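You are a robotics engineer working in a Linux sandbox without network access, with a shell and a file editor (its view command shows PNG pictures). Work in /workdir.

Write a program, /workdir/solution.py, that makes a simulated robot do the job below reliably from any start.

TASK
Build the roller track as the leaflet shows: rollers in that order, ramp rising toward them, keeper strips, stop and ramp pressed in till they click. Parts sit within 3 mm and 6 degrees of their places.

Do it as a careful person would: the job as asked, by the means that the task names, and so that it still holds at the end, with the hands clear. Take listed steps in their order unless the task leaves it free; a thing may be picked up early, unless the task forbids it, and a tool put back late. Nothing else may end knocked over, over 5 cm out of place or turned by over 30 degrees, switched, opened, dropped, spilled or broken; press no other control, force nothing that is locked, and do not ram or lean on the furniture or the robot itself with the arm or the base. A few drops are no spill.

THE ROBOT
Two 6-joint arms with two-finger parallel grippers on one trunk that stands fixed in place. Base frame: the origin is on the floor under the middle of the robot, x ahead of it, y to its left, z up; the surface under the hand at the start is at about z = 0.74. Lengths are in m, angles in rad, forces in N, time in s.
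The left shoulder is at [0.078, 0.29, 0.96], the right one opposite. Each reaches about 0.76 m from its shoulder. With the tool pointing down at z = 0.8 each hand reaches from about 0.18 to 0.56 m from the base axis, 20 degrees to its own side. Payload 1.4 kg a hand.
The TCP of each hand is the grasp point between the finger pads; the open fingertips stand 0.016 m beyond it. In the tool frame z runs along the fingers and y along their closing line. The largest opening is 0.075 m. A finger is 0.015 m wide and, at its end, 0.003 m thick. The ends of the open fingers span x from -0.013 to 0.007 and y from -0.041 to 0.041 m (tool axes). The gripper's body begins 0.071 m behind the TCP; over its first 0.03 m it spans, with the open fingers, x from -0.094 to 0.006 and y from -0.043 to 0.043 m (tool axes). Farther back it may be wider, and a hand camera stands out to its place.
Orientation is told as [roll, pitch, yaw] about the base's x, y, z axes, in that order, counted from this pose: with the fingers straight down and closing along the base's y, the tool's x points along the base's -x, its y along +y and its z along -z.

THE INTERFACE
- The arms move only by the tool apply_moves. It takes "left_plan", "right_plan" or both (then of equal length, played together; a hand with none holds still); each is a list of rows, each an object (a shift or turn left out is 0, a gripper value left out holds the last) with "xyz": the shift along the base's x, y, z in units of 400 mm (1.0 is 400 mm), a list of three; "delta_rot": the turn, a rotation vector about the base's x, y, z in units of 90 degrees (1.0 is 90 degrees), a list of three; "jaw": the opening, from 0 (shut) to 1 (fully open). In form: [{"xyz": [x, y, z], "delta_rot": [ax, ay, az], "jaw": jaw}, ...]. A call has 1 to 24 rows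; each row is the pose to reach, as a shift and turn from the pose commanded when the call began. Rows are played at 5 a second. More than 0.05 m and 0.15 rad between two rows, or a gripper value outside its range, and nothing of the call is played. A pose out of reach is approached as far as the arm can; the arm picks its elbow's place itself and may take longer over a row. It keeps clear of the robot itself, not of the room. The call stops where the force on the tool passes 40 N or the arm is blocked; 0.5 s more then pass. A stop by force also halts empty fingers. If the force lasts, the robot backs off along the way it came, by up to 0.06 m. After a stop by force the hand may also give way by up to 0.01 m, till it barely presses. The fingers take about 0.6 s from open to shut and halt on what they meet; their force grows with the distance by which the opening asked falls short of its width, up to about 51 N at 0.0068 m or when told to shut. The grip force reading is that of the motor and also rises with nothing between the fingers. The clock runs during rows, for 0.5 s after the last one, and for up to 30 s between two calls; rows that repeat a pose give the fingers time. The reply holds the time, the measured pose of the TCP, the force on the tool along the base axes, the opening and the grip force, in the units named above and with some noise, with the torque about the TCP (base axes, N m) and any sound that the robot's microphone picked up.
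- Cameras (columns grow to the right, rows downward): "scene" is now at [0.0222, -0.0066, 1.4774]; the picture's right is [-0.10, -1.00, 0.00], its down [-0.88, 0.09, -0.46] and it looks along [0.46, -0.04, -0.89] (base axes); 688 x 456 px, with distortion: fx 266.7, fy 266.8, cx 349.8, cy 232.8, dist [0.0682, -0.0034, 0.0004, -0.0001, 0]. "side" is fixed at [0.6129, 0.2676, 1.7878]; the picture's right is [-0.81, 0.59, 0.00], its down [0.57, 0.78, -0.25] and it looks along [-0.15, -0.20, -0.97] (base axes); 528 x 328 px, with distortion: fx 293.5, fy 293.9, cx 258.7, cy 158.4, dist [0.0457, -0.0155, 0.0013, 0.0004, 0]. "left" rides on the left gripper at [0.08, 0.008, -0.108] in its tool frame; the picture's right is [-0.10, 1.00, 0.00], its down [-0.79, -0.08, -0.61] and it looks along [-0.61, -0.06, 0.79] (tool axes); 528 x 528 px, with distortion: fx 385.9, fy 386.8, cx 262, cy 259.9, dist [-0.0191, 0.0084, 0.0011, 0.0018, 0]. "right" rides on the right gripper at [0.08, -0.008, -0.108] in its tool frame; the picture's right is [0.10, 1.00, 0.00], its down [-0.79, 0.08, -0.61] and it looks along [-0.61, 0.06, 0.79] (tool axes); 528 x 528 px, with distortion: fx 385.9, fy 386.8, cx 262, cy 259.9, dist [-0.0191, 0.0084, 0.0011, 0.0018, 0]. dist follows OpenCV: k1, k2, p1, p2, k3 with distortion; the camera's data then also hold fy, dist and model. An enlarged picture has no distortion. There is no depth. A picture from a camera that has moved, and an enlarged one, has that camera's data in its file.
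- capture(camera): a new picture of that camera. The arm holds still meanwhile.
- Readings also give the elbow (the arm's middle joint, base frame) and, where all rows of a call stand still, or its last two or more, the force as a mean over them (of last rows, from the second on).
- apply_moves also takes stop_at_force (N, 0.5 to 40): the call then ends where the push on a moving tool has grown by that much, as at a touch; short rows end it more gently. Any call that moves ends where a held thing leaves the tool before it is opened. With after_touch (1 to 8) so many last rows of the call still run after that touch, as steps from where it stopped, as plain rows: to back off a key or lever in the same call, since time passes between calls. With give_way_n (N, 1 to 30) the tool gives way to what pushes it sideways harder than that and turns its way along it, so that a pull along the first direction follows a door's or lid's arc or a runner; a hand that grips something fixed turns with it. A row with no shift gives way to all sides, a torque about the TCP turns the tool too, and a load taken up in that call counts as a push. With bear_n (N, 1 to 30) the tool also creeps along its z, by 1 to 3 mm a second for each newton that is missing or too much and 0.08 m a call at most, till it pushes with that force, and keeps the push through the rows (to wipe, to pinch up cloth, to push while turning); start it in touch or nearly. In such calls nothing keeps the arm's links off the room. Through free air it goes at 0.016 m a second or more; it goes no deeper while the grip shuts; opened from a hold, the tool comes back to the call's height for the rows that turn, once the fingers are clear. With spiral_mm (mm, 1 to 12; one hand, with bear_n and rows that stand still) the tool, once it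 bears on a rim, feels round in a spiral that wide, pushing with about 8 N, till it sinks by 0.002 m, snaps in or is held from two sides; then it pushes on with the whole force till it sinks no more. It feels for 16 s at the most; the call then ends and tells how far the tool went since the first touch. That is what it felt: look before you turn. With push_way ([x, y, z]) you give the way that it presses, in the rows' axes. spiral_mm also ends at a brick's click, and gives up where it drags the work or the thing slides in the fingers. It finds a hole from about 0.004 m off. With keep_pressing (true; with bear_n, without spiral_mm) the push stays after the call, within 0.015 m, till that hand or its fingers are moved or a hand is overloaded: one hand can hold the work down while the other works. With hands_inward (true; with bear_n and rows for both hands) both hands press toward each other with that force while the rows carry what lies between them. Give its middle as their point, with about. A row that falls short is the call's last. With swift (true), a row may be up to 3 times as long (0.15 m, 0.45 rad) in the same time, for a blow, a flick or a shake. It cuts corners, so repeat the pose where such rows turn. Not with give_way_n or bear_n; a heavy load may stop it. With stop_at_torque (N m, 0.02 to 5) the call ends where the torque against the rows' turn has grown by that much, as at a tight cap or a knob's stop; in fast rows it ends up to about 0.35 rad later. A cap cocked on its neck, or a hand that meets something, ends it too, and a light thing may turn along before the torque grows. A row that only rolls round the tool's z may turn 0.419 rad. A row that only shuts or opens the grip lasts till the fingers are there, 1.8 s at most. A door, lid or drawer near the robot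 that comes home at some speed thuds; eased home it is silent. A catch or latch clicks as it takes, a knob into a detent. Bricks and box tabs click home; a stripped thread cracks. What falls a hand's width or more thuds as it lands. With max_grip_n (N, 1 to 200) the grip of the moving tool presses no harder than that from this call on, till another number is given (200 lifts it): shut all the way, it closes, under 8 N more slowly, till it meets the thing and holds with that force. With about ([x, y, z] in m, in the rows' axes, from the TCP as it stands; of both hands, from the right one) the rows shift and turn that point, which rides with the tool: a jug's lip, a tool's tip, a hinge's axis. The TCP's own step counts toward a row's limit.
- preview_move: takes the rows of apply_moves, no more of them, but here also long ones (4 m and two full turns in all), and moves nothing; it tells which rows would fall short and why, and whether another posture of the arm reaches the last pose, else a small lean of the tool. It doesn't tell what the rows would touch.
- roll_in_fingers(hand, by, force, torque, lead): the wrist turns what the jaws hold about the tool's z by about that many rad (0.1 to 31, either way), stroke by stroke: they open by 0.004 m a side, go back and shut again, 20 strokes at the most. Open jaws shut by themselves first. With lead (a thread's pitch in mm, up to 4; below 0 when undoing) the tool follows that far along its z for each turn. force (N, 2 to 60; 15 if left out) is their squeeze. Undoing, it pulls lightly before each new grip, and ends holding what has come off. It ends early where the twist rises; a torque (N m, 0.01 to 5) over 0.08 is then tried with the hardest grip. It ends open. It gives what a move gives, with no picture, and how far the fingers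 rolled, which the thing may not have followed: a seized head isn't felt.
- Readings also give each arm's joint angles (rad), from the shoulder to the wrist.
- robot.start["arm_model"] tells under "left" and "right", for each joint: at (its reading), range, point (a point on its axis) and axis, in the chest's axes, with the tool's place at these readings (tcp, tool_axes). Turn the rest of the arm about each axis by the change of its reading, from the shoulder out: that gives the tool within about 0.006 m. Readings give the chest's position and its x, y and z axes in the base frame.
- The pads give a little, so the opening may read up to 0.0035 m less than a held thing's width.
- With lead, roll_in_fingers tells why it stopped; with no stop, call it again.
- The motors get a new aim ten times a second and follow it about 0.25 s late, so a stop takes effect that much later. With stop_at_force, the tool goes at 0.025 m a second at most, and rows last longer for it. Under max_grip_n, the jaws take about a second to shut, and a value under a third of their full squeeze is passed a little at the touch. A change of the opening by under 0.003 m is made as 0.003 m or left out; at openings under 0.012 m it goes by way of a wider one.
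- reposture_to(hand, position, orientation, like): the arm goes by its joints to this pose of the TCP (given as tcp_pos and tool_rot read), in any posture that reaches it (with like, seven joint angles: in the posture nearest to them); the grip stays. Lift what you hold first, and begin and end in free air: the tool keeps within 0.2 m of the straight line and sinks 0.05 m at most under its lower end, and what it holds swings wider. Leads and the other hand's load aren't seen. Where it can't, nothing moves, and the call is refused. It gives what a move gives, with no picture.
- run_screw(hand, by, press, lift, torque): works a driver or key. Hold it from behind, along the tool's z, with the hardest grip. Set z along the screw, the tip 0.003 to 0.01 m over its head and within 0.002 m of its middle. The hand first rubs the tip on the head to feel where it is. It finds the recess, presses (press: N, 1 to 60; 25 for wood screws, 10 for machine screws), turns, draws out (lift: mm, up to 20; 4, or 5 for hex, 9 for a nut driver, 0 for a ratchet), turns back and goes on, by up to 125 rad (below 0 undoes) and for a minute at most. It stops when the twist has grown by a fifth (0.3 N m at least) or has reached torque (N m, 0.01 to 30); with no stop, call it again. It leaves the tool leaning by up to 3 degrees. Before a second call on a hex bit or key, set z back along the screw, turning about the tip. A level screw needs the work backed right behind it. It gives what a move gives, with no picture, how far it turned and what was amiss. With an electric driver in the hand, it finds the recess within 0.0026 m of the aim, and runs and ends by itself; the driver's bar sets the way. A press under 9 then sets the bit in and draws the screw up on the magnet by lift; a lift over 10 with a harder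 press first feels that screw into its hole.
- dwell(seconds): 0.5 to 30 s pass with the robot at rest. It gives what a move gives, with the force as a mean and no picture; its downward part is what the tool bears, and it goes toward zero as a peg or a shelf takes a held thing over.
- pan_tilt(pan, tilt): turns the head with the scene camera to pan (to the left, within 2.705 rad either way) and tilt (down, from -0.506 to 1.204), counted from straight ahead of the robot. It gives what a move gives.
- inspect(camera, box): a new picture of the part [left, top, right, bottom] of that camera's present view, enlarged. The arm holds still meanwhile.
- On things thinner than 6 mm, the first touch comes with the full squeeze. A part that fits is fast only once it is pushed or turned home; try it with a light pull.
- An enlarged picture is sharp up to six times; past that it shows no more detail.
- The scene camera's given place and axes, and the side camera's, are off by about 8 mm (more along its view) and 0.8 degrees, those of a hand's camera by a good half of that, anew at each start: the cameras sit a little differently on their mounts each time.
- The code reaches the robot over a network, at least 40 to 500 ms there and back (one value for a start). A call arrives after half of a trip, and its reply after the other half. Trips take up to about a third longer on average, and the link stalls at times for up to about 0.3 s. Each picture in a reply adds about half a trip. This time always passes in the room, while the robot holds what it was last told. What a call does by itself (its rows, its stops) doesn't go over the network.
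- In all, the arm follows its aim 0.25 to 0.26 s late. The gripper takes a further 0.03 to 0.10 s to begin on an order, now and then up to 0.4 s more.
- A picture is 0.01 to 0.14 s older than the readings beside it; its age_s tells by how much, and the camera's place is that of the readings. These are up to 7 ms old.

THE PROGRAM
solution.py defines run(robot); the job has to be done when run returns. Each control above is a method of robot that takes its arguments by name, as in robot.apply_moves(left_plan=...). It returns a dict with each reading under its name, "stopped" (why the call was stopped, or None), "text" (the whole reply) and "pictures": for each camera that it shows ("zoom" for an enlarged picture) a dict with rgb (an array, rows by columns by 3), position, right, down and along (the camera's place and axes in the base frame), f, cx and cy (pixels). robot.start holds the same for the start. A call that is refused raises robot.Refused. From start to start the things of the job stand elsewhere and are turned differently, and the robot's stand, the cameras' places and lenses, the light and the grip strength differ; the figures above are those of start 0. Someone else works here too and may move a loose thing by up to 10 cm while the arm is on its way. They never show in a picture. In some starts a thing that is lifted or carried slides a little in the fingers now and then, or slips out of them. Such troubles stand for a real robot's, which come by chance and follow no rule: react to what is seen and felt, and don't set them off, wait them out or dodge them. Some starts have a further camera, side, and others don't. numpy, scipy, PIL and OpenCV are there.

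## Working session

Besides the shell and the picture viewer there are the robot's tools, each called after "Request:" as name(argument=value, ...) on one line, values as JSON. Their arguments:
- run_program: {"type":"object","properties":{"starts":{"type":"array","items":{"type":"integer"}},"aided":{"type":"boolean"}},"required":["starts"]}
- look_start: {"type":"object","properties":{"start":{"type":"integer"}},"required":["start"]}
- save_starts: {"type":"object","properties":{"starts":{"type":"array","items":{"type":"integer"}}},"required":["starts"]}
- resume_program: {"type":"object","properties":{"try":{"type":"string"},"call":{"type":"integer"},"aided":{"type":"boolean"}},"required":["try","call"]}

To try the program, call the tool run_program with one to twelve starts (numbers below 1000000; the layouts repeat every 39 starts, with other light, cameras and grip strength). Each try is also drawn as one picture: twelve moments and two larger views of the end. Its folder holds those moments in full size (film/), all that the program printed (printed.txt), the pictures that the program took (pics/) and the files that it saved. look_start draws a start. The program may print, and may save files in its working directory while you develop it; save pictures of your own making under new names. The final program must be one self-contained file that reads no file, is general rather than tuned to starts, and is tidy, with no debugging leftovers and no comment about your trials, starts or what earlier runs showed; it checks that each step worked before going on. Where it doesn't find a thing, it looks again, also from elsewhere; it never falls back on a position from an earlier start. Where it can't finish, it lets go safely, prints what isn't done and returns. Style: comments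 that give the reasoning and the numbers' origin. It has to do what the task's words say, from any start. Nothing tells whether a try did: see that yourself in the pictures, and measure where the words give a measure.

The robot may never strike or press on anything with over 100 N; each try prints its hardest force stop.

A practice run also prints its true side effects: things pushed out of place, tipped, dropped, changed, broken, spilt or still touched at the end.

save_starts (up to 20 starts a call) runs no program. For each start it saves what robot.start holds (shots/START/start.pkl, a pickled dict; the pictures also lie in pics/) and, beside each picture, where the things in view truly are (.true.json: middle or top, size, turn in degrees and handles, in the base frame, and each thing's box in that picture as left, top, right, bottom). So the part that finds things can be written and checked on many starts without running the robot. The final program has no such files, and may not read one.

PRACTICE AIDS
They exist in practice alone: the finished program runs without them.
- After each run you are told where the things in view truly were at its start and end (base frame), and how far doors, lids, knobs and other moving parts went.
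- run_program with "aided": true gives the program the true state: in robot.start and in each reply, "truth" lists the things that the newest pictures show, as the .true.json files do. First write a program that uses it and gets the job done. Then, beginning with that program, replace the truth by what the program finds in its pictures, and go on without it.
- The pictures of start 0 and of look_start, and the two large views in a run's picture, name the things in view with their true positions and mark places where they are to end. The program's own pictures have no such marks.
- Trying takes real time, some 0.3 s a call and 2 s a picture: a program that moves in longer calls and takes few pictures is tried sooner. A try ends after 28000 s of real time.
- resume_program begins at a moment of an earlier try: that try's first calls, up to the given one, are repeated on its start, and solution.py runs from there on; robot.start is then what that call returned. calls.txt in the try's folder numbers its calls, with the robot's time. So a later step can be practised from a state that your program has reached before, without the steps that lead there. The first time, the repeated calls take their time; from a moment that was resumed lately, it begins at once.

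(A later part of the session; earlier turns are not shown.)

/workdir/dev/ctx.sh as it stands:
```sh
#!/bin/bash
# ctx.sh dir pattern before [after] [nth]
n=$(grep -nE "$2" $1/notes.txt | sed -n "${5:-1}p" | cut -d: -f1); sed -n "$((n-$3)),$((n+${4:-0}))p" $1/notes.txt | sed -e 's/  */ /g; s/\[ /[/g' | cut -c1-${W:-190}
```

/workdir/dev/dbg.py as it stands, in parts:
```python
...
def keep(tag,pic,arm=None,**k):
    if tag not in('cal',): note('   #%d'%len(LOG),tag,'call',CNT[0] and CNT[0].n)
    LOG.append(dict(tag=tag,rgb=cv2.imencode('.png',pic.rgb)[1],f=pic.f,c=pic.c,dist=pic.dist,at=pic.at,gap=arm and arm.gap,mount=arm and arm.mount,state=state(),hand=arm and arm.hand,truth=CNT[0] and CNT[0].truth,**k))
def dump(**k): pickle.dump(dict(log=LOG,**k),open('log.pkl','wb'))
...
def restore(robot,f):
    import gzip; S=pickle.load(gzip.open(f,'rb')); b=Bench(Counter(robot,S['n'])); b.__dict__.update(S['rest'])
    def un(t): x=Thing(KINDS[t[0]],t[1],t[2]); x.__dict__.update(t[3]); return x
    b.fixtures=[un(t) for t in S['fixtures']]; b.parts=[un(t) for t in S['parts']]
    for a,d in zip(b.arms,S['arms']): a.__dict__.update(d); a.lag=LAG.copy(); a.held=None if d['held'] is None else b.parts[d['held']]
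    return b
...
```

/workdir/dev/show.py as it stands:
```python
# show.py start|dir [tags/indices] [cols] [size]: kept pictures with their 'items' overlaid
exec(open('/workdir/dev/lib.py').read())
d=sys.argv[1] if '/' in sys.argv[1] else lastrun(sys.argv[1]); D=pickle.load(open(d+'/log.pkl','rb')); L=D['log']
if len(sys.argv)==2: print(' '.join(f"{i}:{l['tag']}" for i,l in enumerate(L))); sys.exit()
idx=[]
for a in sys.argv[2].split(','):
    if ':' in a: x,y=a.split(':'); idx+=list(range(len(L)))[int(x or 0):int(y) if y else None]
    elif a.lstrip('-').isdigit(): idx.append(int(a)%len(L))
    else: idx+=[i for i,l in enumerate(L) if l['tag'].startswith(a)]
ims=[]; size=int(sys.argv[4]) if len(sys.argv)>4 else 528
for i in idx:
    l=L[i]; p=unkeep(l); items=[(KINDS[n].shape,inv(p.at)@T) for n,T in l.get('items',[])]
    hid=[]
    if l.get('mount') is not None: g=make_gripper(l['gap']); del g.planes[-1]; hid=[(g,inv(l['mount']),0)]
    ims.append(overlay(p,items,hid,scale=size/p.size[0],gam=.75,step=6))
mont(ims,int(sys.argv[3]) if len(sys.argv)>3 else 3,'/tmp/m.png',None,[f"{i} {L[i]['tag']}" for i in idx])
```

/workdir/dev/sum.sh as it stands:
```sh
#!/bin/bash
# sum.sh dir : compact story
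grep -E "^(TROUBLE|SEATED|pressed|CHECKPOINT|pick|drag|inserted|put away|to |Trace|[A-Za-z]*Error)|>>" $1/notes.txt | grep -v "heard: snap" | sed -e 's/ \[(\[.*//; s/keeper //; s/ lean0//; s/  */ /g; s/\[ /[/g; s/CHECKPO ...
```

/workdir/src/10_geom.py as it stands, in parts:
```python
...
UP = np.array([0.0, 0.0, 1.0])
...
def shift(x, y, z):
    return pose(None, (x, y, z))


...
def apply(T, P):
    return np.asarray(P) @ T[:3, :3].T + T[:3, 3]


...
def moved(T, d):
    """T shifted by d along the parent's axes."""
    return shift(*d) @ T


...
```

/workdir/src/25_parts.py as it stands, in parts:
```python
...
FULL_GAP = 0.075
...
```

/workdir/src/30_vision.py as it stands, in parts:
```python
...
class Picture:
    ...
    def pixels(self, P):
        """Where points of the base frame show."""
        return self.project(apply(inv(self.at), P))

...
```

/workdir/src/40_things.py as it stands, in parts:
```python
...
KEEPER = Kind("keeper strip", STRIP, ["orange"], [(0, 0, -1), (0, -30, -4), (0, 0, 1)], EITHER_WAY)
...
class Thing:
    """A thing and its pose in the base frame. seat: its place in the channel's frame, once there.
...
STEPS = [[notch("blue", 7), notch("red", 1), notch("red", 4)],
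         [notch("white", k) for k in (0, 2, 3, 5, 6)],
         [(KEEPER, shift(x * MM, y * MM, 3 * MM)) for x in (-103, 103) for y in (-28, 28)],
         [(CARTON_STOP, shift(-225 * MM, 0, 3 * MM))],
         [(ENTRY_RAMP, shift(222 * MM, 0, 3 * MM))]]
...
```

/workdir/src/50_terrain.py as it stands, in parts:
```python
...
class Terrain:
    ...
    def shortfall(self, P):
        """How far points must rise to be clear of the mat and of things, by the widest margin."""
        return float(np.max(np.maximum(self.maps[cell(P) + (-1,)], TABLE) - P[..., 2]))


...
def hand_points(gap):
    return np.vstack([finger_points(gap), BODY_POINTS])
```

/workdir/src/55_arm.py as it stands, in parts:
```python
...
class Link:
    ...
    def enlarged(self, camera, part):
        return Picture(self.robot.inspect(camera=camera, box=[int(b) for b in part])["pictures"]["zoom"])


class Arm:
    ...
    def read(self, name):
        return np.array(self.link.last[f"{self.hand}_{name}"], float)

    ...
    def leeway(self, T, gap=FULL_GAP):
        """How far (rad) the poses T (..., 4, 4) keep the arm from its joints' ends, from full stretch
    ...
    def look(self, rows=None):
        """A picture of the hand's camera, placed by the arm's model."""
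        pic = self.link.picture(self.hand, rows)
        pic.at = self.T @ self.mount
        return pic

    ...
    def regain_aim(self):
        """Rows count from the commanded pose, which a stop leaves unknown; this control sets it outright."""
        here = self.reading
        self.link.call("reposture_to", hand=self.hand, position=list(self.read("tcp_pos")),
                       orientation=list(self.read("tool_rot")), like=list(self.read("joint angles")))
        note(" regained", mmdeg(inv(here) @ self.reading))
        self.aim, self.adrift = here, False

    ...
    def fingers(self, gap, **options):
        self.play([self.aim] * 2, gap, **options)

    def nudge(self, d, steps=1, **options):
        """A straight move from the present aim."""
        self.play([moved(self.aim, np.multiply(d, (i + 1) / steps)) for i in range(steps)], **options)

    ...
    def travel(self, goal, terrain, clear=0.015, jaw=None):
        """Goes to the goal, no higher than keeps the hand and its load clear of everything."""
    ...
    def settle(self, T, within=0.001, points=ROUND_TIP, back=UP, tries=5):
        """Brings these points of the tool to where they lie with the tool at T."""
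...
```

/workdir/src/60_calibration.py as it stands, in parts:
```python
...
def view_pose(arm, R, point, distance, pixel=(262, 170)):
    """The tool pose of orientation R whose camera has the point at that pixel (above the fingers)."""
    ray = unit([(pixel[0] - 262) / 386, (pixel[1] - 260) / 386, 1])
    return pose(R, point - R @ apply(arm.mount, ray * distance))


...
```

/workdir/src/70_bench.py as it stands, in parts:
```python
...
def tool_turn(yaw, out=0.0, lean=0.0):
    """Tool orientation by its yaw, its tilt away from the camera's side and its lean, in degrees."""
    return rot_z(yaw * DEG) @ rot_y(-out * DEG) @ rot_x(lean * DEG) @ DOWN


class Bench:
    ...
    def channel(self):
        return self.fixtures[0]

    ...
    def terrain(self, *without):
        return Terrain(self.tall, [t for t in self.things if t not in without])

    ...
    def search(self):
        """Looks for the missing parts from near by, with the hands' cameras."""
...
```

View /tmp/m.png

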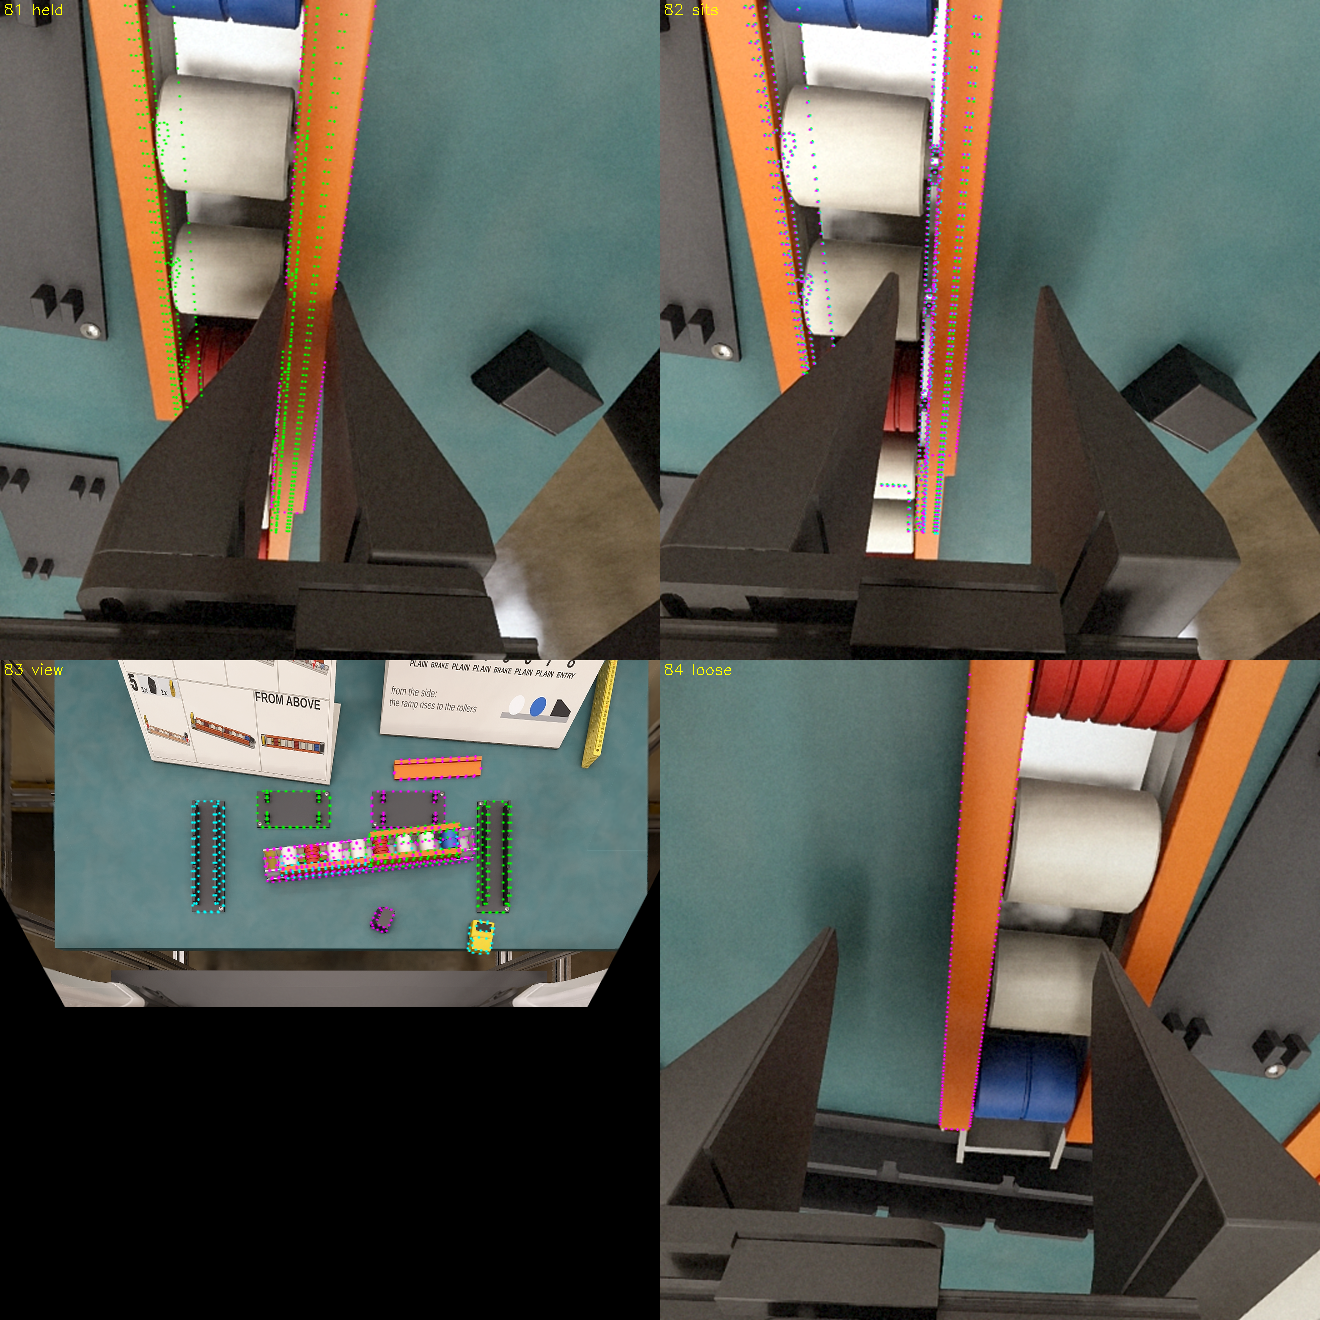

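```bash
cd /workdir; cat > dev/strips.py <<'E'
import sys,re,glob
for d in sys.argv[1:]:
    L=open(d+'/notes.txt').read().split('\n'); print('==',d)
    for i,l in enumerate(L):
        if l.startswith(' sits keeper') and L[i-1].startswith('inserted'):
            j=i-2; s=L[j]; 
            k=j
            while not L[k].startswith(' channel'): k-=1
            h=k
            while not L[h].startswith(' held'): h-=1
            t=i
            while not L[t].startswith(('SEATED','TROUBLE')): t+=1
            pr=[]; u=t+1
            while u<len(L) and not L[u].startswith(('pick','CHECK','drag')):
                if L[u].startswith('pressed'): pr.append(L[u].split()[1][0]+L[u].split()[2])
                u+=1
            g=h
            while not (L[g].startswith(('pick','to '))): g-=1
            c=lambda x: re.sub(r'\s+',' ',x).replace('[ ','[').strip()
            print(L[i-1][-1],c(s).split('] [')[0][4:]+']','|',c(l)[18:],'|',c(L[k])[8:12],'|',L[g].split()[0],re.search(r'tip\[\s*(-?\d+)',L[g]).group(1),'|',' '.join(pr) if L[t].startswith('SEATED') else 'TROUBLE', re.search(r'(0\.7\d+)\], -?[\d.]+, (\d+)',L[t]).groups() if L[t].startswith('SEATED') else '')
E
python3 dev/strips.py runs/030_start{2,7,8,12,16,18,22,24} runs/028_start{0,1}
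```

```text
== runs/030_start2
0  0 [-0.8 0.9 2. ] | [0.89 0.52] [-0.4 -1.8 1. -1.3 0.2 0. ] | 0.74 | pick 0 | T-0.8 ('0.763', '0')
0  0 [-1.6 -0. 2.8] | [0.95 0.3 ] [-0.4 -0.7 0. 0.2 0.3 -0.1] | 0.87 | pick 0 | T-0.1 ('0.763', '0')
0  0 [-0.4 0.6 5.9] | [0.84 0.37] [0.2 -3.1 -0.2 0.7 1.4 0.3] | 0.84 | to 0 | F4.4 F1.9 F7.9 ('0.767', '6')
0  0 [-0.6 -0.5 2.6] | [0.86 0.41] [0.6 -2.5 2.2 1.2 2.3 0.4] | 0.87 | pick 0 | F4.0 F1.2 F8.1 ('0.767', '6')
0  0 [-0.1 -0.2 0.8] | [0.93 0.3 ] [0.1 0.7 1.1 1.7 -0.4 0. ] | 0.86 | pick 0 | T-1.1 ('0.763', '0')
0  0 [-0. -0.4 4.4] | [0.89 0.4 ] [0.8 0.6 1.4 1.5 0.1 0. ] | 0.74 | to 52 | T1.1 ('0.763', '0')
== runs/030_start7
0  0 [0.4 -0.1 6.3] | [0.7 0.31] [-1.8 -2.4 0.9 -2.1 0.5 -0.4] | 0.81 | pick 0 | F-16.3 ('0.766', '3')
== runs/030_start8
0  0 [-0.3 0.2 0.4] | [0.88 0.56] [-0.6 1. 1.8 1.8 -0. 0. ] | 0.75 | pick 0 | T-0.7 ('0.763', '0')
0  0 [0.7 -2. 4.6] | [0.86 0.57] [0.8 -0.3 0.4 -0.3 -0.7 -0.1] | 0.73 | pick 0 | T-0.4 ('0.763', '0')
0  0 [0.1 0.1 6.5] | [0.88 0.5 ] [0.5 -0.7 0.3 0.2 -0.3 0.1] | 0.71 | to 0 | T-0.5 ('0.763', '0')
0  0 [-0.2 -0. 4.3] | [0.95 0.45] [0.7 0.9 0.4 -0.1 -0.5 0. ] | 0.85 | to 0 | T-0.7 ('0.763', '0')
== runs/030_start12
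0  0 [1.8 -0.9 0.8] | [0.7 0.25] [0.5 -1.6 2.3 -2.2 0.3 -0.2] | 0.78 | pick 0 | T-0.5 ('0.763', '0')
0  0 [0.2 -0.2 2.2] | [0.74 0.4 ] [0.4 0.2 1.6 0.7 -0.2 -0. ] | 0.78 | pick -52 | T0.7 ('0.763', '0')
6  0 [1.1 -1.6 2.9] | [0.81 0.56] [0.1 -1.2 2.2 -2.1 0.2 0.1] | 0.70 | pick 0 | T1.4 ('0.763', '0')
0  0 [-0. -0.5 3.2] | [0.82 0.48] [3.2 0.3 -0. 0. 0. -0.2] | 0.60 | to 52 | T1.1 ('0.763', '0')
== runs/030_start16
0  0 [0.3 1.5 2.4] | [0.88 0.41] [1.3 0.8 0.9 0.4 -1.3 -0.1] | 0.67 | pick 0 | T-0.9 ('0.763', '0')
0  0 [0.3 0.4 1.7] | [0.92 0.44] [0.5 0.3 0.2 -0.3 -0.7 0.1] | 0.65 | to 52 | T0.1 ('0.763', '0')
0  0 [0.4 -0.7 7.6] | [0.83 0.59] [-1.2 0.5 3.5 1.9 2.3 -0.2] | 0.77 | to -52 | F4.3 F0.8 F6.1 ('0.767', '3')
0  0 [-1.4 -0.1 2.7] | [0.98 0.42] [0.4 -0.3 0.5 0.1 -0.1 0.1] | 0.74 | pick 52 | T0.1 ('0.763', '0')
0  0 [-0.4 -0.3 2.8] | [0.89 0.3 ] [0.2 0.1 2.6 0.3 0.3 0. ] | 0.73 | to 52 | T-0.4 ('0.763', '0')
== runs/030_start18
0  0 [0.5 1. 0.9] | [0.76 0.35] [1.5 0.1 0.9 -0. -0.3 0. ] | 0.78 | to -52 | T-0.7 ('0.763', '0')
0  0 [-0.5 -1. 6.6] | [0.87 0.48] [0.5 0.1 0.2 -0. -1.4 -0.2] | 0.85 | to 0 | F4.1 F6.7 F1.2 ('0.767', '3')
0  0 [-0.8 -0.2 5.3] | [0.21 0.21] [0.3 -1.9 1.1 -0.4 0.8 0.2] | 0.81 | pick 0 | TROUBLE 
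0  0 [0.2 1. 2.5] | [0.84 0.5 ] [0.2 -2.7 0.1 0.8 1.1 0.5] | 0.79 | to 0 | F4.2 F1.5 F7.6 ('0.767', '6')
0  0 [-0.2 -0.8 0.6] | [0.61 0.44] [1.6 -0.8 -0.4 0.1 -0.3 -0.1] | 0.79 | pick -52 | F-8.7 F-6.8 F-8.9 ('0.758', '22')
0  4 [-0.5 -0.7 -3.2] | [0.81 0.31] [0.4 0. 1.9 -0. -0.2 -0. ] | 0.61 | to 52 | T-0.1 ('0.763', '0')
0  0 [0.7 -0.7 3. ] | [0.81 0.35] [0.7 0.1 1.5 0.2 0.7 0.4] | 0.63 | to 52 | T-1.0 ('0.763', '0')
== runs/030_start22
0  0 [0.4 0.5 2.9] | [0.88 0.58] [0.8 0.2 1.6 1.6 -0.1 -0.2] | 0.77 | pick 0 | T-0.5 ('0.763', '0')
0  0 [-0.4 0.1 1.5] | [0.92 0.41] [0.3 -0.1 1.6 1.8 -0.6 0.1] | 0.72 | to 52 | T-0.1 ('0.763', '0')
0  0 [0.6 -0.1 3.4] | [0.73 0.29] [0.6 1.5 0.8 1.2 0.6 0.2] | 0.69 | to 0 | T-0.1 ('0.763', '0')
0  0 [0.8 1.6 2.1] | [0.91 0.38] [1.2 0.2 1.1 0.3 -0.6 0. ] | 0.81 | to 0 | T-0.1 ('0.763', '0')
== runs/030_start24
0  0 [0.5 -0.1 1.4] | [0.81 0.61] [-0.4 -1.1 1.6 -1.7 0. -0.1] | 0.67 | pick 0 | T1.1 ('0.763', '0')
0  0 [0.1 0.4 4.1] | [0.83 0.54] [0.2 0.2 0.2 0.2 -0.2 -0.2] | 0.71 | to 0 | T-0.8 ('0.763', '0')
0  18 [-1.5 -1.6 2.2] | [0.75 0.25] [0. 0.1 0.2 -0.6 -0.3 0.2] | 0.68 | to -52 | F4.5 F6.1 F1.8 ('0.767', '3')
0  0 [1.1 -0.3 1.8] | [0.93 0.54] [-0.5 0.1 0.3 -0.1 0.3 0. ] | 0.75 | pick 0 | T-0.8 ('0.763', '0')
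1  0 [-0.3 0.6 6.7] | [0.81 0.22] [-2.4 0.7 2.5 0.8 -1.1 -0. ] | 0.64 | to -52 | T-1.0 ('0.763', '0')
== runs/028_start0
== runs/028_start1
```

```bash
cd /workdir; cat dev/res.sh dev/build.sh; ls dev; cat dev/x_res.py 2>/dev/null; sed -n 556,564p runs/030_start2/calls.txt | cut -c1-150; cat src/50_terrain.py | head -95
```

```text
#!/bin/bash
# res.sh runs/NNN_startS tag : build a resume program
cd /workdir; echo "CP='/workdir/$1/cp_$2.pkl'" > /tmp/cp.py; dev/build.sh dev/dbg.py /tmp/cp.py dev/x_res.py; grep "CHECKPOINT $2" $1/notes.txt
#!/bin/bash
# build.sh [experiment.py]: src/* (+ experiment, which may redefine run) -> solution.py
cd /workdir; cat src/*.py > solution.py
for f in "$@"; do printf '\n\n' >> solution.py; cat $f >> solution.py; done
python3 -c "import ast;ast.parse(open('solution.py').read())"
base0.py
build.sh
cal.pkl
ch.pkl
ctx.sh
dbg.py
e1.py
e2.py
e3.py
e4.py
e5.py
ef.py
errmodel.py
f_bench.py
f_finger.py
f_parts.py
f_rack.py
fitdim.py
kin0.py
layouts.py
lib.py
mont.py
offline.py
res.sh
show.py
strips.py
sub.py
sum.sh
summ.py
t.py
t_body.py
t_body2.py
t_body3.py
t_job.py
t_lay.py
t_pick.py
t_plan.py
t_survey.py
x_1.py
x_2.py
x_3.py
x_4.py
x_5.py
x_6.py
x_7.py
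x_8.py
x_9.py
x_cal.py
x_res.py
x_run.py
def run(robot):
    t0=time.time(); job=Job(robot); job.bench=restore(robot,CP); job.handler=Handler(job.bench)
    try: job.work(); job.leave(); print([k.name for k,_ in job.undone()])
    except Exception: note(traceback.format_exc()); print('CRASH')
    finally: print('troubles',sum(n.startswith('TROUBLE') for n in NOTES),'real %.0f cpu %.0f'%(time.time()-t0,time.process_time())); dump()
556 995.1 s apply_moves
557 996.3 s apply_moves
558 997.3 s apply_moves
559 999.1 s apply_moves
560 1000.3 s apply_moves
561 1000.4 s capture
562 1001.9 s apply_moves
563 1006.5 s apply_moves
564 1007.4 s apply_moves


# ---------------------------------------------------------------- room to move

GRID = (round(np.ptp(VIEW_X) / MM), round(np.ptp(VIEW_Y) / MM))  # rows and columns, 1 mm each
MARGINS = np.array([0, 1, 2, 3, 5, 8]) * MM
TALL = 0.3  # the cards' and the folding rule's height


def cell(P):
    """Row and column of the height maps for points of the base frame."""
    return tuple(np.clip(((limits[1] - P[..., k]) / MM + 0.5).astype(np.int32), 0, GRID[k] - 1)
                 for k, limits in enumerate((VIEW_X, VIEW_Y)))


def raise_to(heights, shape, T):
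    """Raises a height map to the top of a shape."""
    for V, E in zip(shape.corners, shape.planes):
        V, N = apply(T, V), E[:, :3] @ T[:3, :3].T
        d = E[:, 3] - N @ T[:3, 3]
        rows, cols = cell(V)
        r0, c0 = rows.min(), cols.min()
        patch = heights[r0:rows.max() + 1, c0:cols.max() + 1]
        corners = np.c_[cols - c0, rows - r0].astype(np.int32)
        r, c = np.nonzero(cv2.fillConvexPoly(np.zeros(patch.shape, np.uint8), cv2.convexHull(corners), 1))
        xy = np.c_[VIEW_X[1] - (r + r0) * MM, VIEW_Y[1] - (c + c0) * MM]
        roof = N[:, 2] > 0.2
        top = np.min(-(xy @ N[roof, :2].T + d[roof]) / N[roof, 2], axis=1, initial=V[:, 2].max())
        patch[r, c] = np.maximum(patch[r, c], top)
    return heights


def on_grid(view, image):
    """An image that goes with a view from above, laid on the grid of the height maps."""
    u = np.array([[0, 0], [800, 0], [0, 800], [800, 800]], np.float32)
    cells = (np.array([VIEW_Y[1], VIEW_X[1]]) - view.ground(u, TABLE)[:, 1::-1]) / MM
    warp = cv2.getPerspectiveTransform(u, cells.astype(np.float32))
    return cv2.warpPerspective(image.astype(np.float32), warp, GRID[::-1], flags=cv2.INTER_NEAREST)


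def tall_things(view, area, cards, things):
    """Height map of the cards, which lean back, and of whatever else stands on the far half of the mat."""
    paper = np.zeros_like(area)
    for card in cards:
        cv2.fillConvexPoly(paper, card, 1)
    other = cv2.morphologyEx((area & ~view.paint("mat") & ~cover(view, things, 8)).astype(np.uint8),
                             cv2.MORPH_OPEN, disc(7))
    other[round((VIEW_X[1] - 0.45) / MM):] = 0
    heights = np.maximum(other * TALL, np.minimum(4 * MM * cv2.distanceTransform(paper, cv2.DIST_L2, 3), TALL))
    heights = on_grid(view, heights)
    return np.where(heights > 0, heights + TABLE, 0).astype(np.float32)


class Terrain:
    """Heights of what is on the mat, grown by each of the MARGINS. A hand that is clear of a
    height map is clear of it on the whole way straight down, too."""

    def __init__(self, tall, things):
        heights = tall.copy()
        for t in things:
            raise_to(heights, t.shape, t.T)
        self.maps = np.stack([cv2.dilate(heights, disc(2 * round(m / MM) + 1)) + 0.6 * m for m in MARGINS], -1)

    def room(self, P):
        """How many of the MARGINS each point keeps."""
        return (P[..., 2:] > self.maps[cell(P)]).sum(-1)

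    def shortfall(self, P):
        """How far points must rise to be clear of the mat and of things, by the widest margin."""
        return float(np.max(np.maximum(self.maps[cell(P) + (-1,)], TABLE) - P[..., 2]))


def split_gripper():
    """The +y finger, from its pad's plane, and the hand without its fingers."""
    shut = make_gripper(0.0)
    rest, finger = Shape(), Shape()
    for V in shut.corners:
        (finger if V[:, 1].min() >= 0 else rest if V[:, 1].max() > 0 else Shape()).solid(V / MM)
    return finger.done(), rest.done()


ONE_FINGER, PALM = split_gripper()
FINE, ROUGH, BODY_POINTS = ONE_FINGER.skin(0.002), ONE_FINGER.skin(0.006), PALM.skin(0.012)
FINGER_POINTS = np.vstack([FINE[FINE[:, 2] > 0.004], ROUGH[ROUGH[:, 2] <= 0.004]])  # dense near the tip


def finger_points(gap):
    one = FINGER_POINTS + np.multiply.outer(np.asarray(gap) / 2, [0, 1, 0])[..., None, :]
    return np.concatenate([one, one * [1, -1, 1]], -2)


def hand_points(gap):
    return np.vstack([finger_points(gap), BODY_POINTS])
```

```bash
cd /workdir; cat > dev/x_10.py <<'E'
def run(robot):
    b=restore(robot,'/workdir/runs/030_start2/cp_step1.pkl')
    arm=b.arms[1]; arm.aim=arm.reading; arm.regain_aim()
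    b.arms[0].aim=b.arms[0].reading
    arm.nudge(0.05*UP,4); arm.fingers(FULL_GAP)
    b.parts=b.seated+[Thing(KEEPER,b.channel.T@s@shift(0,0,.012)) for _,s in STEPS[2]]
    ter=b.terrain()
    pt=apply(b.channel.T,[0,-0.03,0.016])
    for yaw,out,dist in ((6,30,.24),(6,45,.24),(40,35,.24),(-30,35,.24)):
        T=view_pose(arm,tool_turn(yaw,out),pt,dist,(262,130))
        print(yaw,out,arm.leeway(T),ter.shortfall(apply(T,hand_points(FULL_GAP))))
        T=moved(T,UP*max(0,ter.shortfall(apply(T,hand_points(FULL_GAP)))+.01))
        if arm.leeway(T)<0.03: continue
        arm.travel(T,ter,0.02); arm.settle(T,tries=1)
        pic=arm.look(); u=pic.pixels(pt); keep('x',pic,arm)
        u=np.clip(u,45,483)
        z=b.link.enlarged('right',np.r_[u-44,u+44]); cv2.imwrite('z_%d_%d.png'%(yaw,out),z.rgb[...,::-1])
    dump()
E
dev/build.sh dev/dbg.py dev/x_10.py
```

```text
(no output)
```

Request:
resume_program(try="030_start2", call=561, aided=true)

```text
start 2: the program ran to its end; ended at 1030 s after 20 calls; force stops 0; side effects: none; picture: runs/031_start2/film.png
truly, at the start (base frame, m): track channel middle [0.454, -0.091, 0.756], turned -84.0 degrees; plain roller middle [0.356, 0.285, 0.763], turned 0.0 degrees; brake roller middle [0.422, -0.385, 0.763], turned 0.0 degrees; plain roller middle [0.487, 0.285, 0.763], turned 0.0 degrees; plain roller middle [0.554, 0.285, 0.763], turned 0.0 degrees; brake roller middle [0.553, -0.385, 0.763], turned 0.0 degrees; plain roller middle [0.487, -0.385, 0.763], turned 0.0 degrees; plain roller middle [0.355, -0.385, 0.763], turned 0.0 degrees; entry roller middle [0.421, 0.285, 0.763], turned 0.0 degrees; keeper strip middle [0.541, 0.085, 0.763], turned -90.0 degrees; keeper strip middle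 [0.308, 0.144, 0.745], turned 69.0 degrees; keeper strip middle [0.658, -0.252, 0.745], turned 93.0 degrees; keeper strip middle [0.588, -0.185, 0.763], turned -90.0 degrees; carton stop middle [0.263, -0.352, 0.751], turned -8.0 degrees; entry ramp middle [0.303, -0.123, 0.755], turned -114.0 degrees
truly, at the end (base frame, m): track channel middle [0.454, -0.091, 0.756], turned -84.0 degrees; plain roller middle [0.45, -0.066, 0.765], turned -84.0 degrees; brake roller middle [0.456, -0.117, 0.765], turned 96.0 degrees; plain roller middle [0.435, 0.089, 0.765], turned -84.0 degrees; plain roller middle [0.445, -0.013, 0.765], turned -84.0 degrees; brake roller middle [0.44, 0.038, 0.765], turned 95.0 degrees; plain roller middle [0.467, -0.221, 0.765], turned 96.0 degrees; plain roller middle [0.462, -0.169, 0.765], turned -84.0 degrees; entry roller middle [0.472, -0.272, 0.765], turned -84.0 degrees; keeper strip middle [0.415, 0.009, 0.762], turned 96.0 degrees; keeper strip middle [0.434, -0.194, 0.767], turned -84.0 degrees; keeper strip middle [0.658, -0.252, 0.745], turned 93.0 degrees; keeper strip middle [0.492, -0.192, 0.762], turned 96.0 degrees; carton stop middle [0.263, -0.352, 0.751], turned -8.0 degrees; entry ramp middle [0.303, -0.123, 0.755], turned -114.0 degrees
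6 30 0.3397739223166066 -0.11052114239773392
6 45 -0.040467651388623224 -0.09158362313303114
40 35 0.7138733219778948 -0.10486892745072296
-30 35 0.4276900656155669 -0.10486892745072296
```

```bash
cd /workdir; ls runs/031_start2; python3 - <<'E'
import cv2,glob,numpy as np
f=sorted(glob.glob('/workdir/runs/031_start2/z_*.png')); ims=[cv2.imread(x) for x in f]; print(f,[i.shape for i in ims])
ims=[(255*(i/255.)**.6).astype(np.uint8) for i in ims]
cv2.imwrite('/tmp/m.png',np.hstack(ims))
E
```

```text
calls.txt
film
film.png
log.pkl
notes.txt
pics
printed.txt
solution.py
z_-30_35.png
z_40_35.png
z_6_30.png
['/workdir/runs/031_start2/z_-30_35.png', '/workdir/runs/031_start2/z_40_35.png', '/workdir/runs/031_start2/z_6_30.png'] [(528, 528, 3), (528, 528, 3), (528, 528, 3)]
```

View /tmp/m.png

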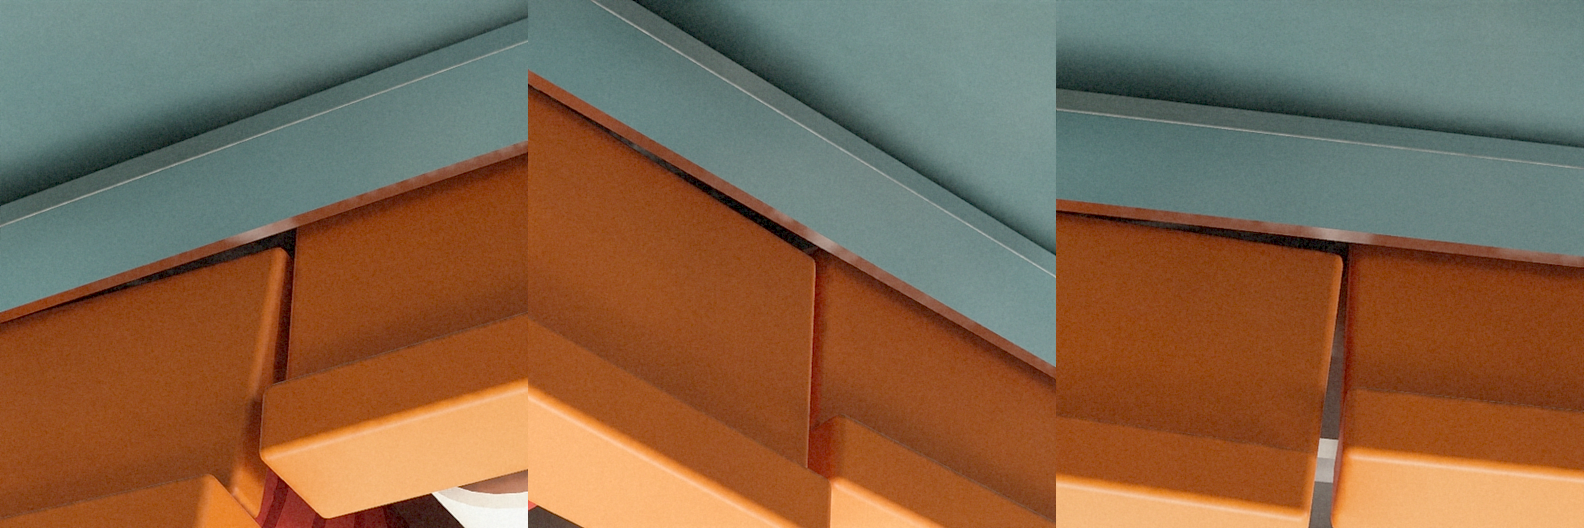

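```bash
cd /workdir; W=170 dev/ctx.sh runs/030_start7 "pressed False -16" 44 6 1
```

```text
SEATED white roller t 781 [([0.503, 0.258, 0.765], -92.0, 11)] [([0.499, 0.077, 0.756], -91.0, 0)]
 channel again [0.81 0.81 0.67 0.65] [0. 0.1 0. 0. 0. 0.1]
 review [('blu*', 0.77), ('red*', 0.74), ('red*', 0.63), ('whi*', 0.64), ('whi*', 0.58), ('whi*', 0.63), ('whi*', 0.68), ('whi*', 0.68), ('kee', 0.69), ('kee', 0.7), ('ke
 #64 view call 388
CHECKPOINT step1 call 389 t 804.6
pick keeper strip left cost 5.1 [0.631 0.187 0.763] w13 tip[0 0 32] dir[0. 0. -1.] lean20
 settle left 0 [-0.2 -0.5 -0.1] 0.24
 loose keeper strip [0.79 0.55 0.77] [-0.5 -0.2 -0.2] [-1.1 -0.8 -0.1] up 89.4
 #65 loose call 394
 settle left 2 [-0.3 0.1 -1.5] 0.19
 down [0.2 -0.1 0. ] [-0.2 1. 1. ] open 36
 gap 13.3 of 13.2 force 58
 held 0.77 gap 13.3 [0. 0.4 -0.7 -0.1 2.3 0.3]
 #66 held call 402
next goal cost 0.5 [0.522 0.18 0.748]
 settle left 1 [0.8 0.5 1.8] 0.15
 held 0.72 gap 13.2 [-0. 0. -0. 0. -1.3 -0. ]
 #67 held call 408
 channel 0.81 [-0. -0.2 -0.9 -0.3 -0. 0.1]
 sink 18 [0.1 -0. 17.2] [-3.1 1.2 0.1]
 sink 11 [0. 0.1 11.8] [0.7 -0.2 0.2]
 sink 4 [0.3 -0.2 7.3] [3.4 0.6 3.6]
 sink 0 [0.4 -0.1 6.3] [2. 0.3 3.2]
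inserted 0
 sits keeper strip [0.7 0.31] [-1.8 -2.4 0.9 -2.1 0.5 -0.4]
 #68 sits call 416
SEATED keeper strip t 867 [([0.529, 0.179, 0.766], 89.0, 3)] [([0.499, 0.077, 0.756], -91.0, 0)]
press keeper strip left 0.0
 settle left 0 [0.4 0.3 -0.7] 0.14
 channel 0.78 [-0.3 -0.2 -0.3 -0. -0.1 -0.1]
 settle left 0 [0.4 0.5 0.5] 0.23
 press 10 [4. -0.5 3.5] [-0.4 1.6 5.7]
 press 22 [4. -0.5 2.7] [0.7 1.8 11. ]
 press 34 [4.1 -0.6 1.8] [0. 2.2 15.1]
 press 46 [4.3 -0.1 1.3] [-2.2 3.5 17.2]
 press 58 [4.3 -0.2 0.5] [-5.8 4.2 21.1]
 press 70 [4.2 -0.2 -0.2] [-5.6 4.6 24.9]
 press 81 [4.7 -0.3 -0.7] [-7.6 5.3 29.2]
 press 85 [3.9 -0.1 -3.5] [-8. 6.1 29.6]
 press 89 [3.3 -0.1 -5.7] [-7.9 5.8 30.2]
 press 92 [3.6 -0.2 -6.1] [-8.7 5.7 31. ]
 press 95 [32. -0.7 -14.2] [0.8 2.5 13.6]
 press 107 [46.4 -1.3 -40.5] [-3.3 5. 19.6]
 press 119 [46.3 -1.6 -41.1] [-6.7 4.9 24.8]
pressed False -16.3 [([0.515, 0.178, 0.745], 99.0, 85)]
press keeper strip left 0.4
 settle left 0 [0.6 0.5 -0.1] 0.19
 channel 0.17 [-0.8 -0.5 0.2 0.1 0. 0. ]
TROUBLE the channel is not where it was
 channel again [0.14 0.15 0.18 0.21] [25.4 193.2 0. -0. 0. -17.1]
TROUBLE the channel isn't to be seen
```

```bash
cd /workdir; dev/sum.sh runs/030_start18 150 | grep -v "roller" | head -70; grep -h -A1 "^  settle.*" runs/030_start*/notes.txt | grep "press 10" | sed 's/  */ /g' | awk '{printf "%s; ", $0} END{print ""}' | sed 's/press 10//g' | cut -c1-3000
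```

```text
CP cal call 123 t 247.4
 >> 250 apply_moves stopped in row 6 (right hand): the held thing left the tool; the commanded pose is now the measured one
TROUBLE stopped in row 6 (right hand): the held thing left the tool; the commanded pose is now the measured one
CP step0 call 298 t 591.4
CP step1 call 430 t 863.0
pick strip left cost 8.8 [0.604 0.242 0.748] w38 tip[20 -1 19] dir[-0.26 -0.96 -0.13]
to right w13 tip[-52 0 30] dir[0.17 -0. -0.98]
SEATED strip t 979
pressed True -0.7
pick strip left cost 7.6 [0.467 0.125 0.75 ] w38 tip[-20 -3 19] dir[0. -1. 0.]
pick strip left cost 8.7 [0.468 0.128 0.749] w38 tip[20 -2 19] dir[0. -0.99 -0.14]
 >> 505 apply_moves stopped in row 6 (left hand): the held thing left the tool; the commanded pose is now the measured one
TROUBLE stopped in row 6 (left hand): the held thing left the tool; the commanded pose is now the measured one
pick strip right cost 10.1 [0.234 -0.379 0.745] w38 tip[-40 -2 19] dir[0. -0.99 -0.14]
to left w13 tip[0 0 30] dir[0. 0. -1.]
SEATED strip t 1181
pressed False 4.1
 >> 596 apply_moves stopped in row 3 (left hand): the arm was blocked (hand on something outside); the commanded pose is now the measured one
pressed False 6.7
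pressed False 1.2
TROUBLE the strip doesn't click
pick strip left cost 2.4 [0.429 0.088 0.762] w13 tip[0 0 32] dir[0.17 0. -0.98]
pick strip left cost 11.8 [0.427 0.073 0.765] w13 tip[0 0 32] dir[0.34 -0. -0.94] lean20
TROUBLE the strip is not in its seat
pick strip left cost 9.8 [0.458 0.1 0.75 ] w38 tip[-60 0 19] dir[0. -1. 0.]
pick strip left cost 16.8 [0.452 0.098 0.748] w38 tip[80 5 19] dir[0.5 -0.86 0.11]
pick strip left cost 10.2 [0.452 0.097 0.749] w38 tip[80 1 19] dir[0.5 -0.87 0. ]
to right w13 tip[0 0 30] dir[0. 0. -1.]
SEATED strip t 1520
pressed False 4.2
pressed False 1.5
pressed False 7.6
TROUBLE the strip doesn't click
pick strip left cost 2.2 [0.374 -0.117 0.762] w13 tip[-52 0 32] dir[0.17 -0. -0.98]
pick strip right cost 1.7 [0.37 -0.118 0.762] w13 tip[0 0 32] dir[-0.17 0. -0.98]
pick strip right cost 6.4 [0.371 -0.104 0.765] w13 tip[-52 0 32] dir[-0.17 0. -0.98] lean20
SEATED strip t 1725
 >> 836 apply_moves stopped in row 4 (right hand): the force on the tool passed its limit at 40 N (the readings are from after the stop); the commande
pressed False -8.7
pressed False -6.8
 >> 874 apply_moves stopped in row 3 (left hand): the arm was blocked (hand on something outside); the commanded pose is now the measured one
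pressed False -8.9
pick strip right cost 13.6 [0.614 -0.133 0.746] w8 tip[20 3 34] dir[-0.26 -0.93 -0.25]
to left w13 tip[-52 0 30] dir[0.17 -0. -0.98]
to right w13 tip[52 0 30] dir[-0.5 0. -0.87]
 >> 922 apply_moves right hand out of reach, approached as far as the arm can: row 10 (row 10: the arm would meet the other arm; short by 0.005 m and 
TROUBLE a pose is out of reach
SEATED strip t 2003
pressed True -0.1
pick strip right cost 20.5 [0.458 0.131 0.745] w38 tip[80 5 19] dir[-0.71 -0.71 0. ]
TROUBLE the fingers missed the strip
drag strip left [0.463 0.226 0.761] [0. 0. -1.] [0.017 0.042 0. ]
 >> 1000 apply_moves stopped in row 14 (left hand): the force on the tool passed its limit at 40 N (the readings are from after the stop); the command
TROUBLE stopped in row 14 (left hand): the force on the tool passed its limit at 40 N (the readings are from after the stop); the commanded pose is no
drag strip left [0.462 0.219 0.763] [0. 0. -1.] [-0. 0.045 0. ]
pick strip left cost 9.1 [0.461 0.167 0.745] w38 tip[-80 -3 19] dir[0. -1. 0.]
 >> 1043 apply_moves stopped in row 6 (left hand): the held thing left the tool; the commanded pose is now the measured one
TROUBLE stopped in row 6 (left hand): the held thing left the tool; the commanded pose is now the measured one
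pick strip left cost 9.5 [0.461 0.169 0.744] w38 tip[-80 -1 19] dir[0.26 -0.97 0. ]
to right w13 tip[52 0 30] dir[-0.17 0. -0.98]
SEATED strip t 2338
pressed True -1.0
CP step2 call 1128 t 2390.4
pick stop left cost 4.3 [0.267 0.009 0.752] w50 tip[5 0 55] dir[0.71 -0. -0.71]
pick stop left cost 4.1 [0.268 0.003 0.75 ] w50 tip[5 0 55] dir[0.71 -0. -0.71]
inserted 10
TROUBLE the stop is not in its seat
pick stop left cost 11.2 [0.4 0.182 0.82 ] w43 tip[6 0 15] dir[0.87 -0. 0.5 ]
pick stop right cost 9.3 [0.397 0.195 0.82 ] w43 tip[-6 0 15] dir[-0.87 0. 0.5 ]
TROUBLE the stop is not where it was
  [ 0.1 -1. -0.6] [ 2.7 -0.6 5.8];   [-2.5 -0.9 0.6] [1.6 2. 5.3];   [ 0.7 -0.6 0.9] [ 2.3 -0.6 7.5];   [-0.4 0.2 -0.8] [ 1.8 -0.2 5.2];   [ 0.6 -0.5 0.4] [0. 1. 4.6];   [ 0.3 -0.6 0.5] [1.2 1.5 8.2];   [ 0.3 -0.6 -0.3] [ 1.6 -1.1 6.7];   [ 0.2 0.6 -0.1] [ 0. -0.6 8.5];   [-0.8 -0.5 3.7] [ 2.3 -0.6 9.1];   [-0. -0.2 0.8] [ 0.8 -0.5 7.1];   [2.7 0.4 7.1] [2.1 3.4 9.2];   [-0.4 -0.7 -0.6] [1.1 0.1 5.8];   [ 0.3 0.5 -0.3] [1.7 0.2 7.2];   [ 1.2 -0. 0.9] [-0.9 0.5 8.5];   [-0.2 0.1 -0.9] [-3.2 1.2 6.7];   [ 0.7 -0.1 -0.3] [0.6 0.3 7.2];   [-0.6 -0.6 3.2] [0.4 0.5 7.9];   [-0.7 -0.4 6.5] [ 2.2 -0.3 9.3];   [-0.1 0.6 0.3] [1.2 1.2 8.3];   [2.9 0.2 3.5] [ 1.5 -0.6 9.1];   [3.1 0.3 0.6] [ 1.4 -0.8 8.2];   [ 0.5 -0.4 6.8] [ 0.6 -0.3 11.1];   [ 0.1 -0.1 -5.4] [1.3 0.2 4.6];   [ 0.5 0.4 -9.4] [-0.1 0.3 2.4];   [ 0.1 -0.7 -8.3] [-0.4 0. 0.3];   [-0.1 0.1 0.2] [1.2 0.5 8. ];   [ 0. 0. -0.7] [0.8 0.3 7.1];   [-0.3 -0.3 0.2] [ 2.2 -2.1 6.7];   [1.5 0.3 0.5] [-0.1 -0.5 7.1];   [3.6 1.1 4. ] [ 2. -0.8 8.8];   [3.7 0.6 1.4] [1.5 0.5 7.7];   [2.6 1.1 7.3] [ 2.5 -0.1 10.2];   [ 2.1 -0. 3.6] [-1.4 -1.8 9.8];   [2.4 0.4 1.1] [ 1.7 -1.5 7.8];   [0.7 0.6 8. ] [-2.6 -2.2 10. ];   [ 0.1 0.4 -0.2] [ 0. -2.3 6.7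];   [-2. 0.8 1.5] [-0.1 0.1 3.6];   [-0.4 0.1 -0.3] [0.6 0. 7.7];   [0.6 0.4 0.2] [0.9 0.1 7.5];   [ 1.3 -0.7 0.1] [ 2.3 -1.8 7.5];   [-0.4 0.2 -0. ] [-0.1 -0.3 7.3];   [ 0.9 -0.4 0.9] [ 0.8 -2.4 9.7];   [-0.2 1.2 0.5] [-1.5 -1.5 8.2];   [ 0.5 1.1 -0.5] [1.9 2.4 6.3];   [ 0.9 1. -0.4] [2. 0.5 6.9];   [ 1.5 -0.6 3.2] [2.7 0. 8.7];   [ 0.3 -0.3 6.2] [ 4.2 -1.3 9.8];   [ 3.8 -0.4 0.8] [0.5 0.8 7. ];   [-0.4 -0.1 -0.8] [1.1 0.4 6.5];   [-0.2 -0.8 -1.8] [1.3 0. 4.9];   [0.3 0.2 0.3] [ 0.3 -0.1 7.4];   [0.7 0.4 0.7] [-1.3 -0.7 7. ];   [ 4. -0.5 3.5] [-0.4 1.6 5.7];   [-0.4 -0.1 -0. ] [-0.2 0.2 7.5];   [ 0.2 -0.7 -0.1] [ 0.8 -0.3 7.4];   [-0.2 0.3 -0. ] [-0.5 -0.1 8.1];   [-0.7 0.3 -0.4] [ 0.4 -0.1 8.4];   [0.5 0.2 1. ] [-0.3 -1.3 9.9];   [1.1 0.4 2.5] [-0.8 1.9 10.7]; 
```

```bash
cd /workdir; W=150 dev/ctx.sh runs/030_start2 "^inserted 6" 62 6 1 | cut -c1-130
```

```text
 loose stop [0.66 0.62 0.67] [-0.7 0.3 -1.9] [0.2 -6.5 -0.4] up -1.7
 #134 loose call 1113
 settle left 0 [0.4 -0.1 -0.6] 0.35
 down [-1.7 0.6 0.8] [-1.8 1.3 4.8] open 70
 gap 49.3 of 50.0 force 52
 held 0.64 gap 49.3 [1.3 0.1 -2.5 -0.1 -0.9 -0. ]
 #135 held call 1119
next goal cost 3.1 [0.431 0.136 0.747]
 settle left 1 [0.4 0.1 0.4] 0.39
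 held 0.74 gap 49.3 [-1.2 -0.2 2.5 -0.2 13. 0.2]
 #136 held call 1125
 channel 0.63 [-0.9 0.5 1.3 0.3 0. -0.1]
 settle left 1 [1. -0.9 -0.3] 0.19
 held 0.60 gap 49.3 [5. 0.1 0.4 0.2 6.4 -0.1]
 #137 held call 1128
 channel 0.67 [0.1 -0. 0.9 0.4 -0.2 0. ]
 settle left 0 [-0.3 0.1 -0.3] 0.27
 held 0.64 gap 49.3 [-0.9 -0. -0.4 -0.1 -3.7 0.1]
 #138 held call 1130
 channel 0.63 [0.5 -0.3 0.2 0.3 -0.6 0. ]
 sink 19 [0.4 0.9 19.2] [0.6 1. 1.2]
 sink 12 [0.6 -0.9 13.9] [-0.7 1.7 2. ]
 sink 5 [0.9 -1.9 13.2] [-1.4 1. 4.3]
 sink 0 [1.3 -4.5 12.3] [-2.7 1.8 6. ]
 sink 19 [0. 1.9 19.9] [0. 0.8 0.5]
 sink 12 [0.6 0.8 14.4] [0.1 0.7 2. ]
 sink 5 [0.8 -1. 13.6] [-1. 1.2 4.9]
 sink 0 [1. -2.8 12.8] [-1.5 2.7 7. ]
 sink 19 [-0.1 1.9 18.5] [-0.2 0.9 0.3]
 sink 12 [0.3 0.6 14.5] [-0.3 0.8 3. ]
 sink 5 [0.5 -0.4 13.7] [-1.6 0.3 4.3]
 sink 0 [0.7 -2.9 12.6] [-1.6 1.8 7.2]
 settle left 1 [1.3 -1.4 1.1] 0.95
 held 0.62 gap 49.3 [-0.5 0.1 -0.8 0.1 6. 0.1]
 #139 held call 1148
 channel 0.67 [-0.2 -0.8 0.5 0.3 -0.2 0.2]
 settle left 1 [0.4 -1.1 -0.4] 0.33
 held 0.64 gap 49.2 [0. -0. -0. 0. 0.2 0. ]
 #140 held call 1151
 channel 0.60 [-0.5 -0.1 -0. 0.2 -0.7 -0. ]
 sink 19 [0.1 1.8 19.4] [-0.6 0.9 0.3]
 sink 12 [0.8 0.4 15.4] [0.5 0. 3.4]
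 sink 5 [0.9 -1.6 14.1] [-0.5 1. 4.5]
 sink 19 [-0.3 1.3 19.1] [0.3 -0.1 0.6]
 sink 12 [0.3 1. 15.7] [-1.1 0.3 2.8]
 sink 5 [0.5 -1.7 13.8] [-1. 1.6 4.3]
 sink 0 [1. -2.9 12.6] [-1.8 0.4 7. ]
 sink 19 [-0.9 2.2 20.8] [0.2 1.5 1.7]
 sink 12 [0. 1.2 15.6] [-1.9 0.9 2.9]
 sink 5 [0.6 -0.7 14.2] [-2.2 1.5 4. ]
 settle left 1 [1.3 -2.1 0.8] 0.73
 held 0.72 gap 49.2 [-4. -0. 9.6 -0.1 -5.7 0. ]
 #141 held call 1167
 channel 0.59 [0.3 -0.8 -0.2 0.2 -0.7 0.2]
 settle left 1 [-0.1 -0.3 -0.1] 0.22
 held 0.69 gap 49.2 [1.1 0. -0.3 0.1 -2.4 -0. ]
 #142 held call 1170
 channel 0.69 [0.3 0. 0.8 0.2 -0.3 -0.2]
 sink 19 [0.5 1.2 18.7] [0.4 0.3 -0.1]
 sink 12 [0.3 1.3 11. ] [-0.2 -0.1 0.3]
 sink 5 [1.3 0.7 5.4] [0.1 0.6 3. ]
 sink 0 [1. 0.4 4.8] [-0.2 1.3 3.2]
inserted 6
 sits stop [0.52 0.41] [-3.6 -1.3 -1.5 0.2 0.6 0.3]
 #143 sits call 1178
SEATED stop t 2059 [([0.432, 0.118, 0.787], 96.0, 60)] [([0.454, -0.09, 0.756], -84.0, 0)]
press stop left 0.0
 settle left 0 [-1.4 0.5 -1.7] 0.46
 channel 0.45 [-0.2 0. -0.5 0.2 -0.1 0.1]
```

```bash
cd /workdir; python3 dev/show.py runs/030_start2 134,135,136,138,141,143 3 528
```

```text
(no output)
```

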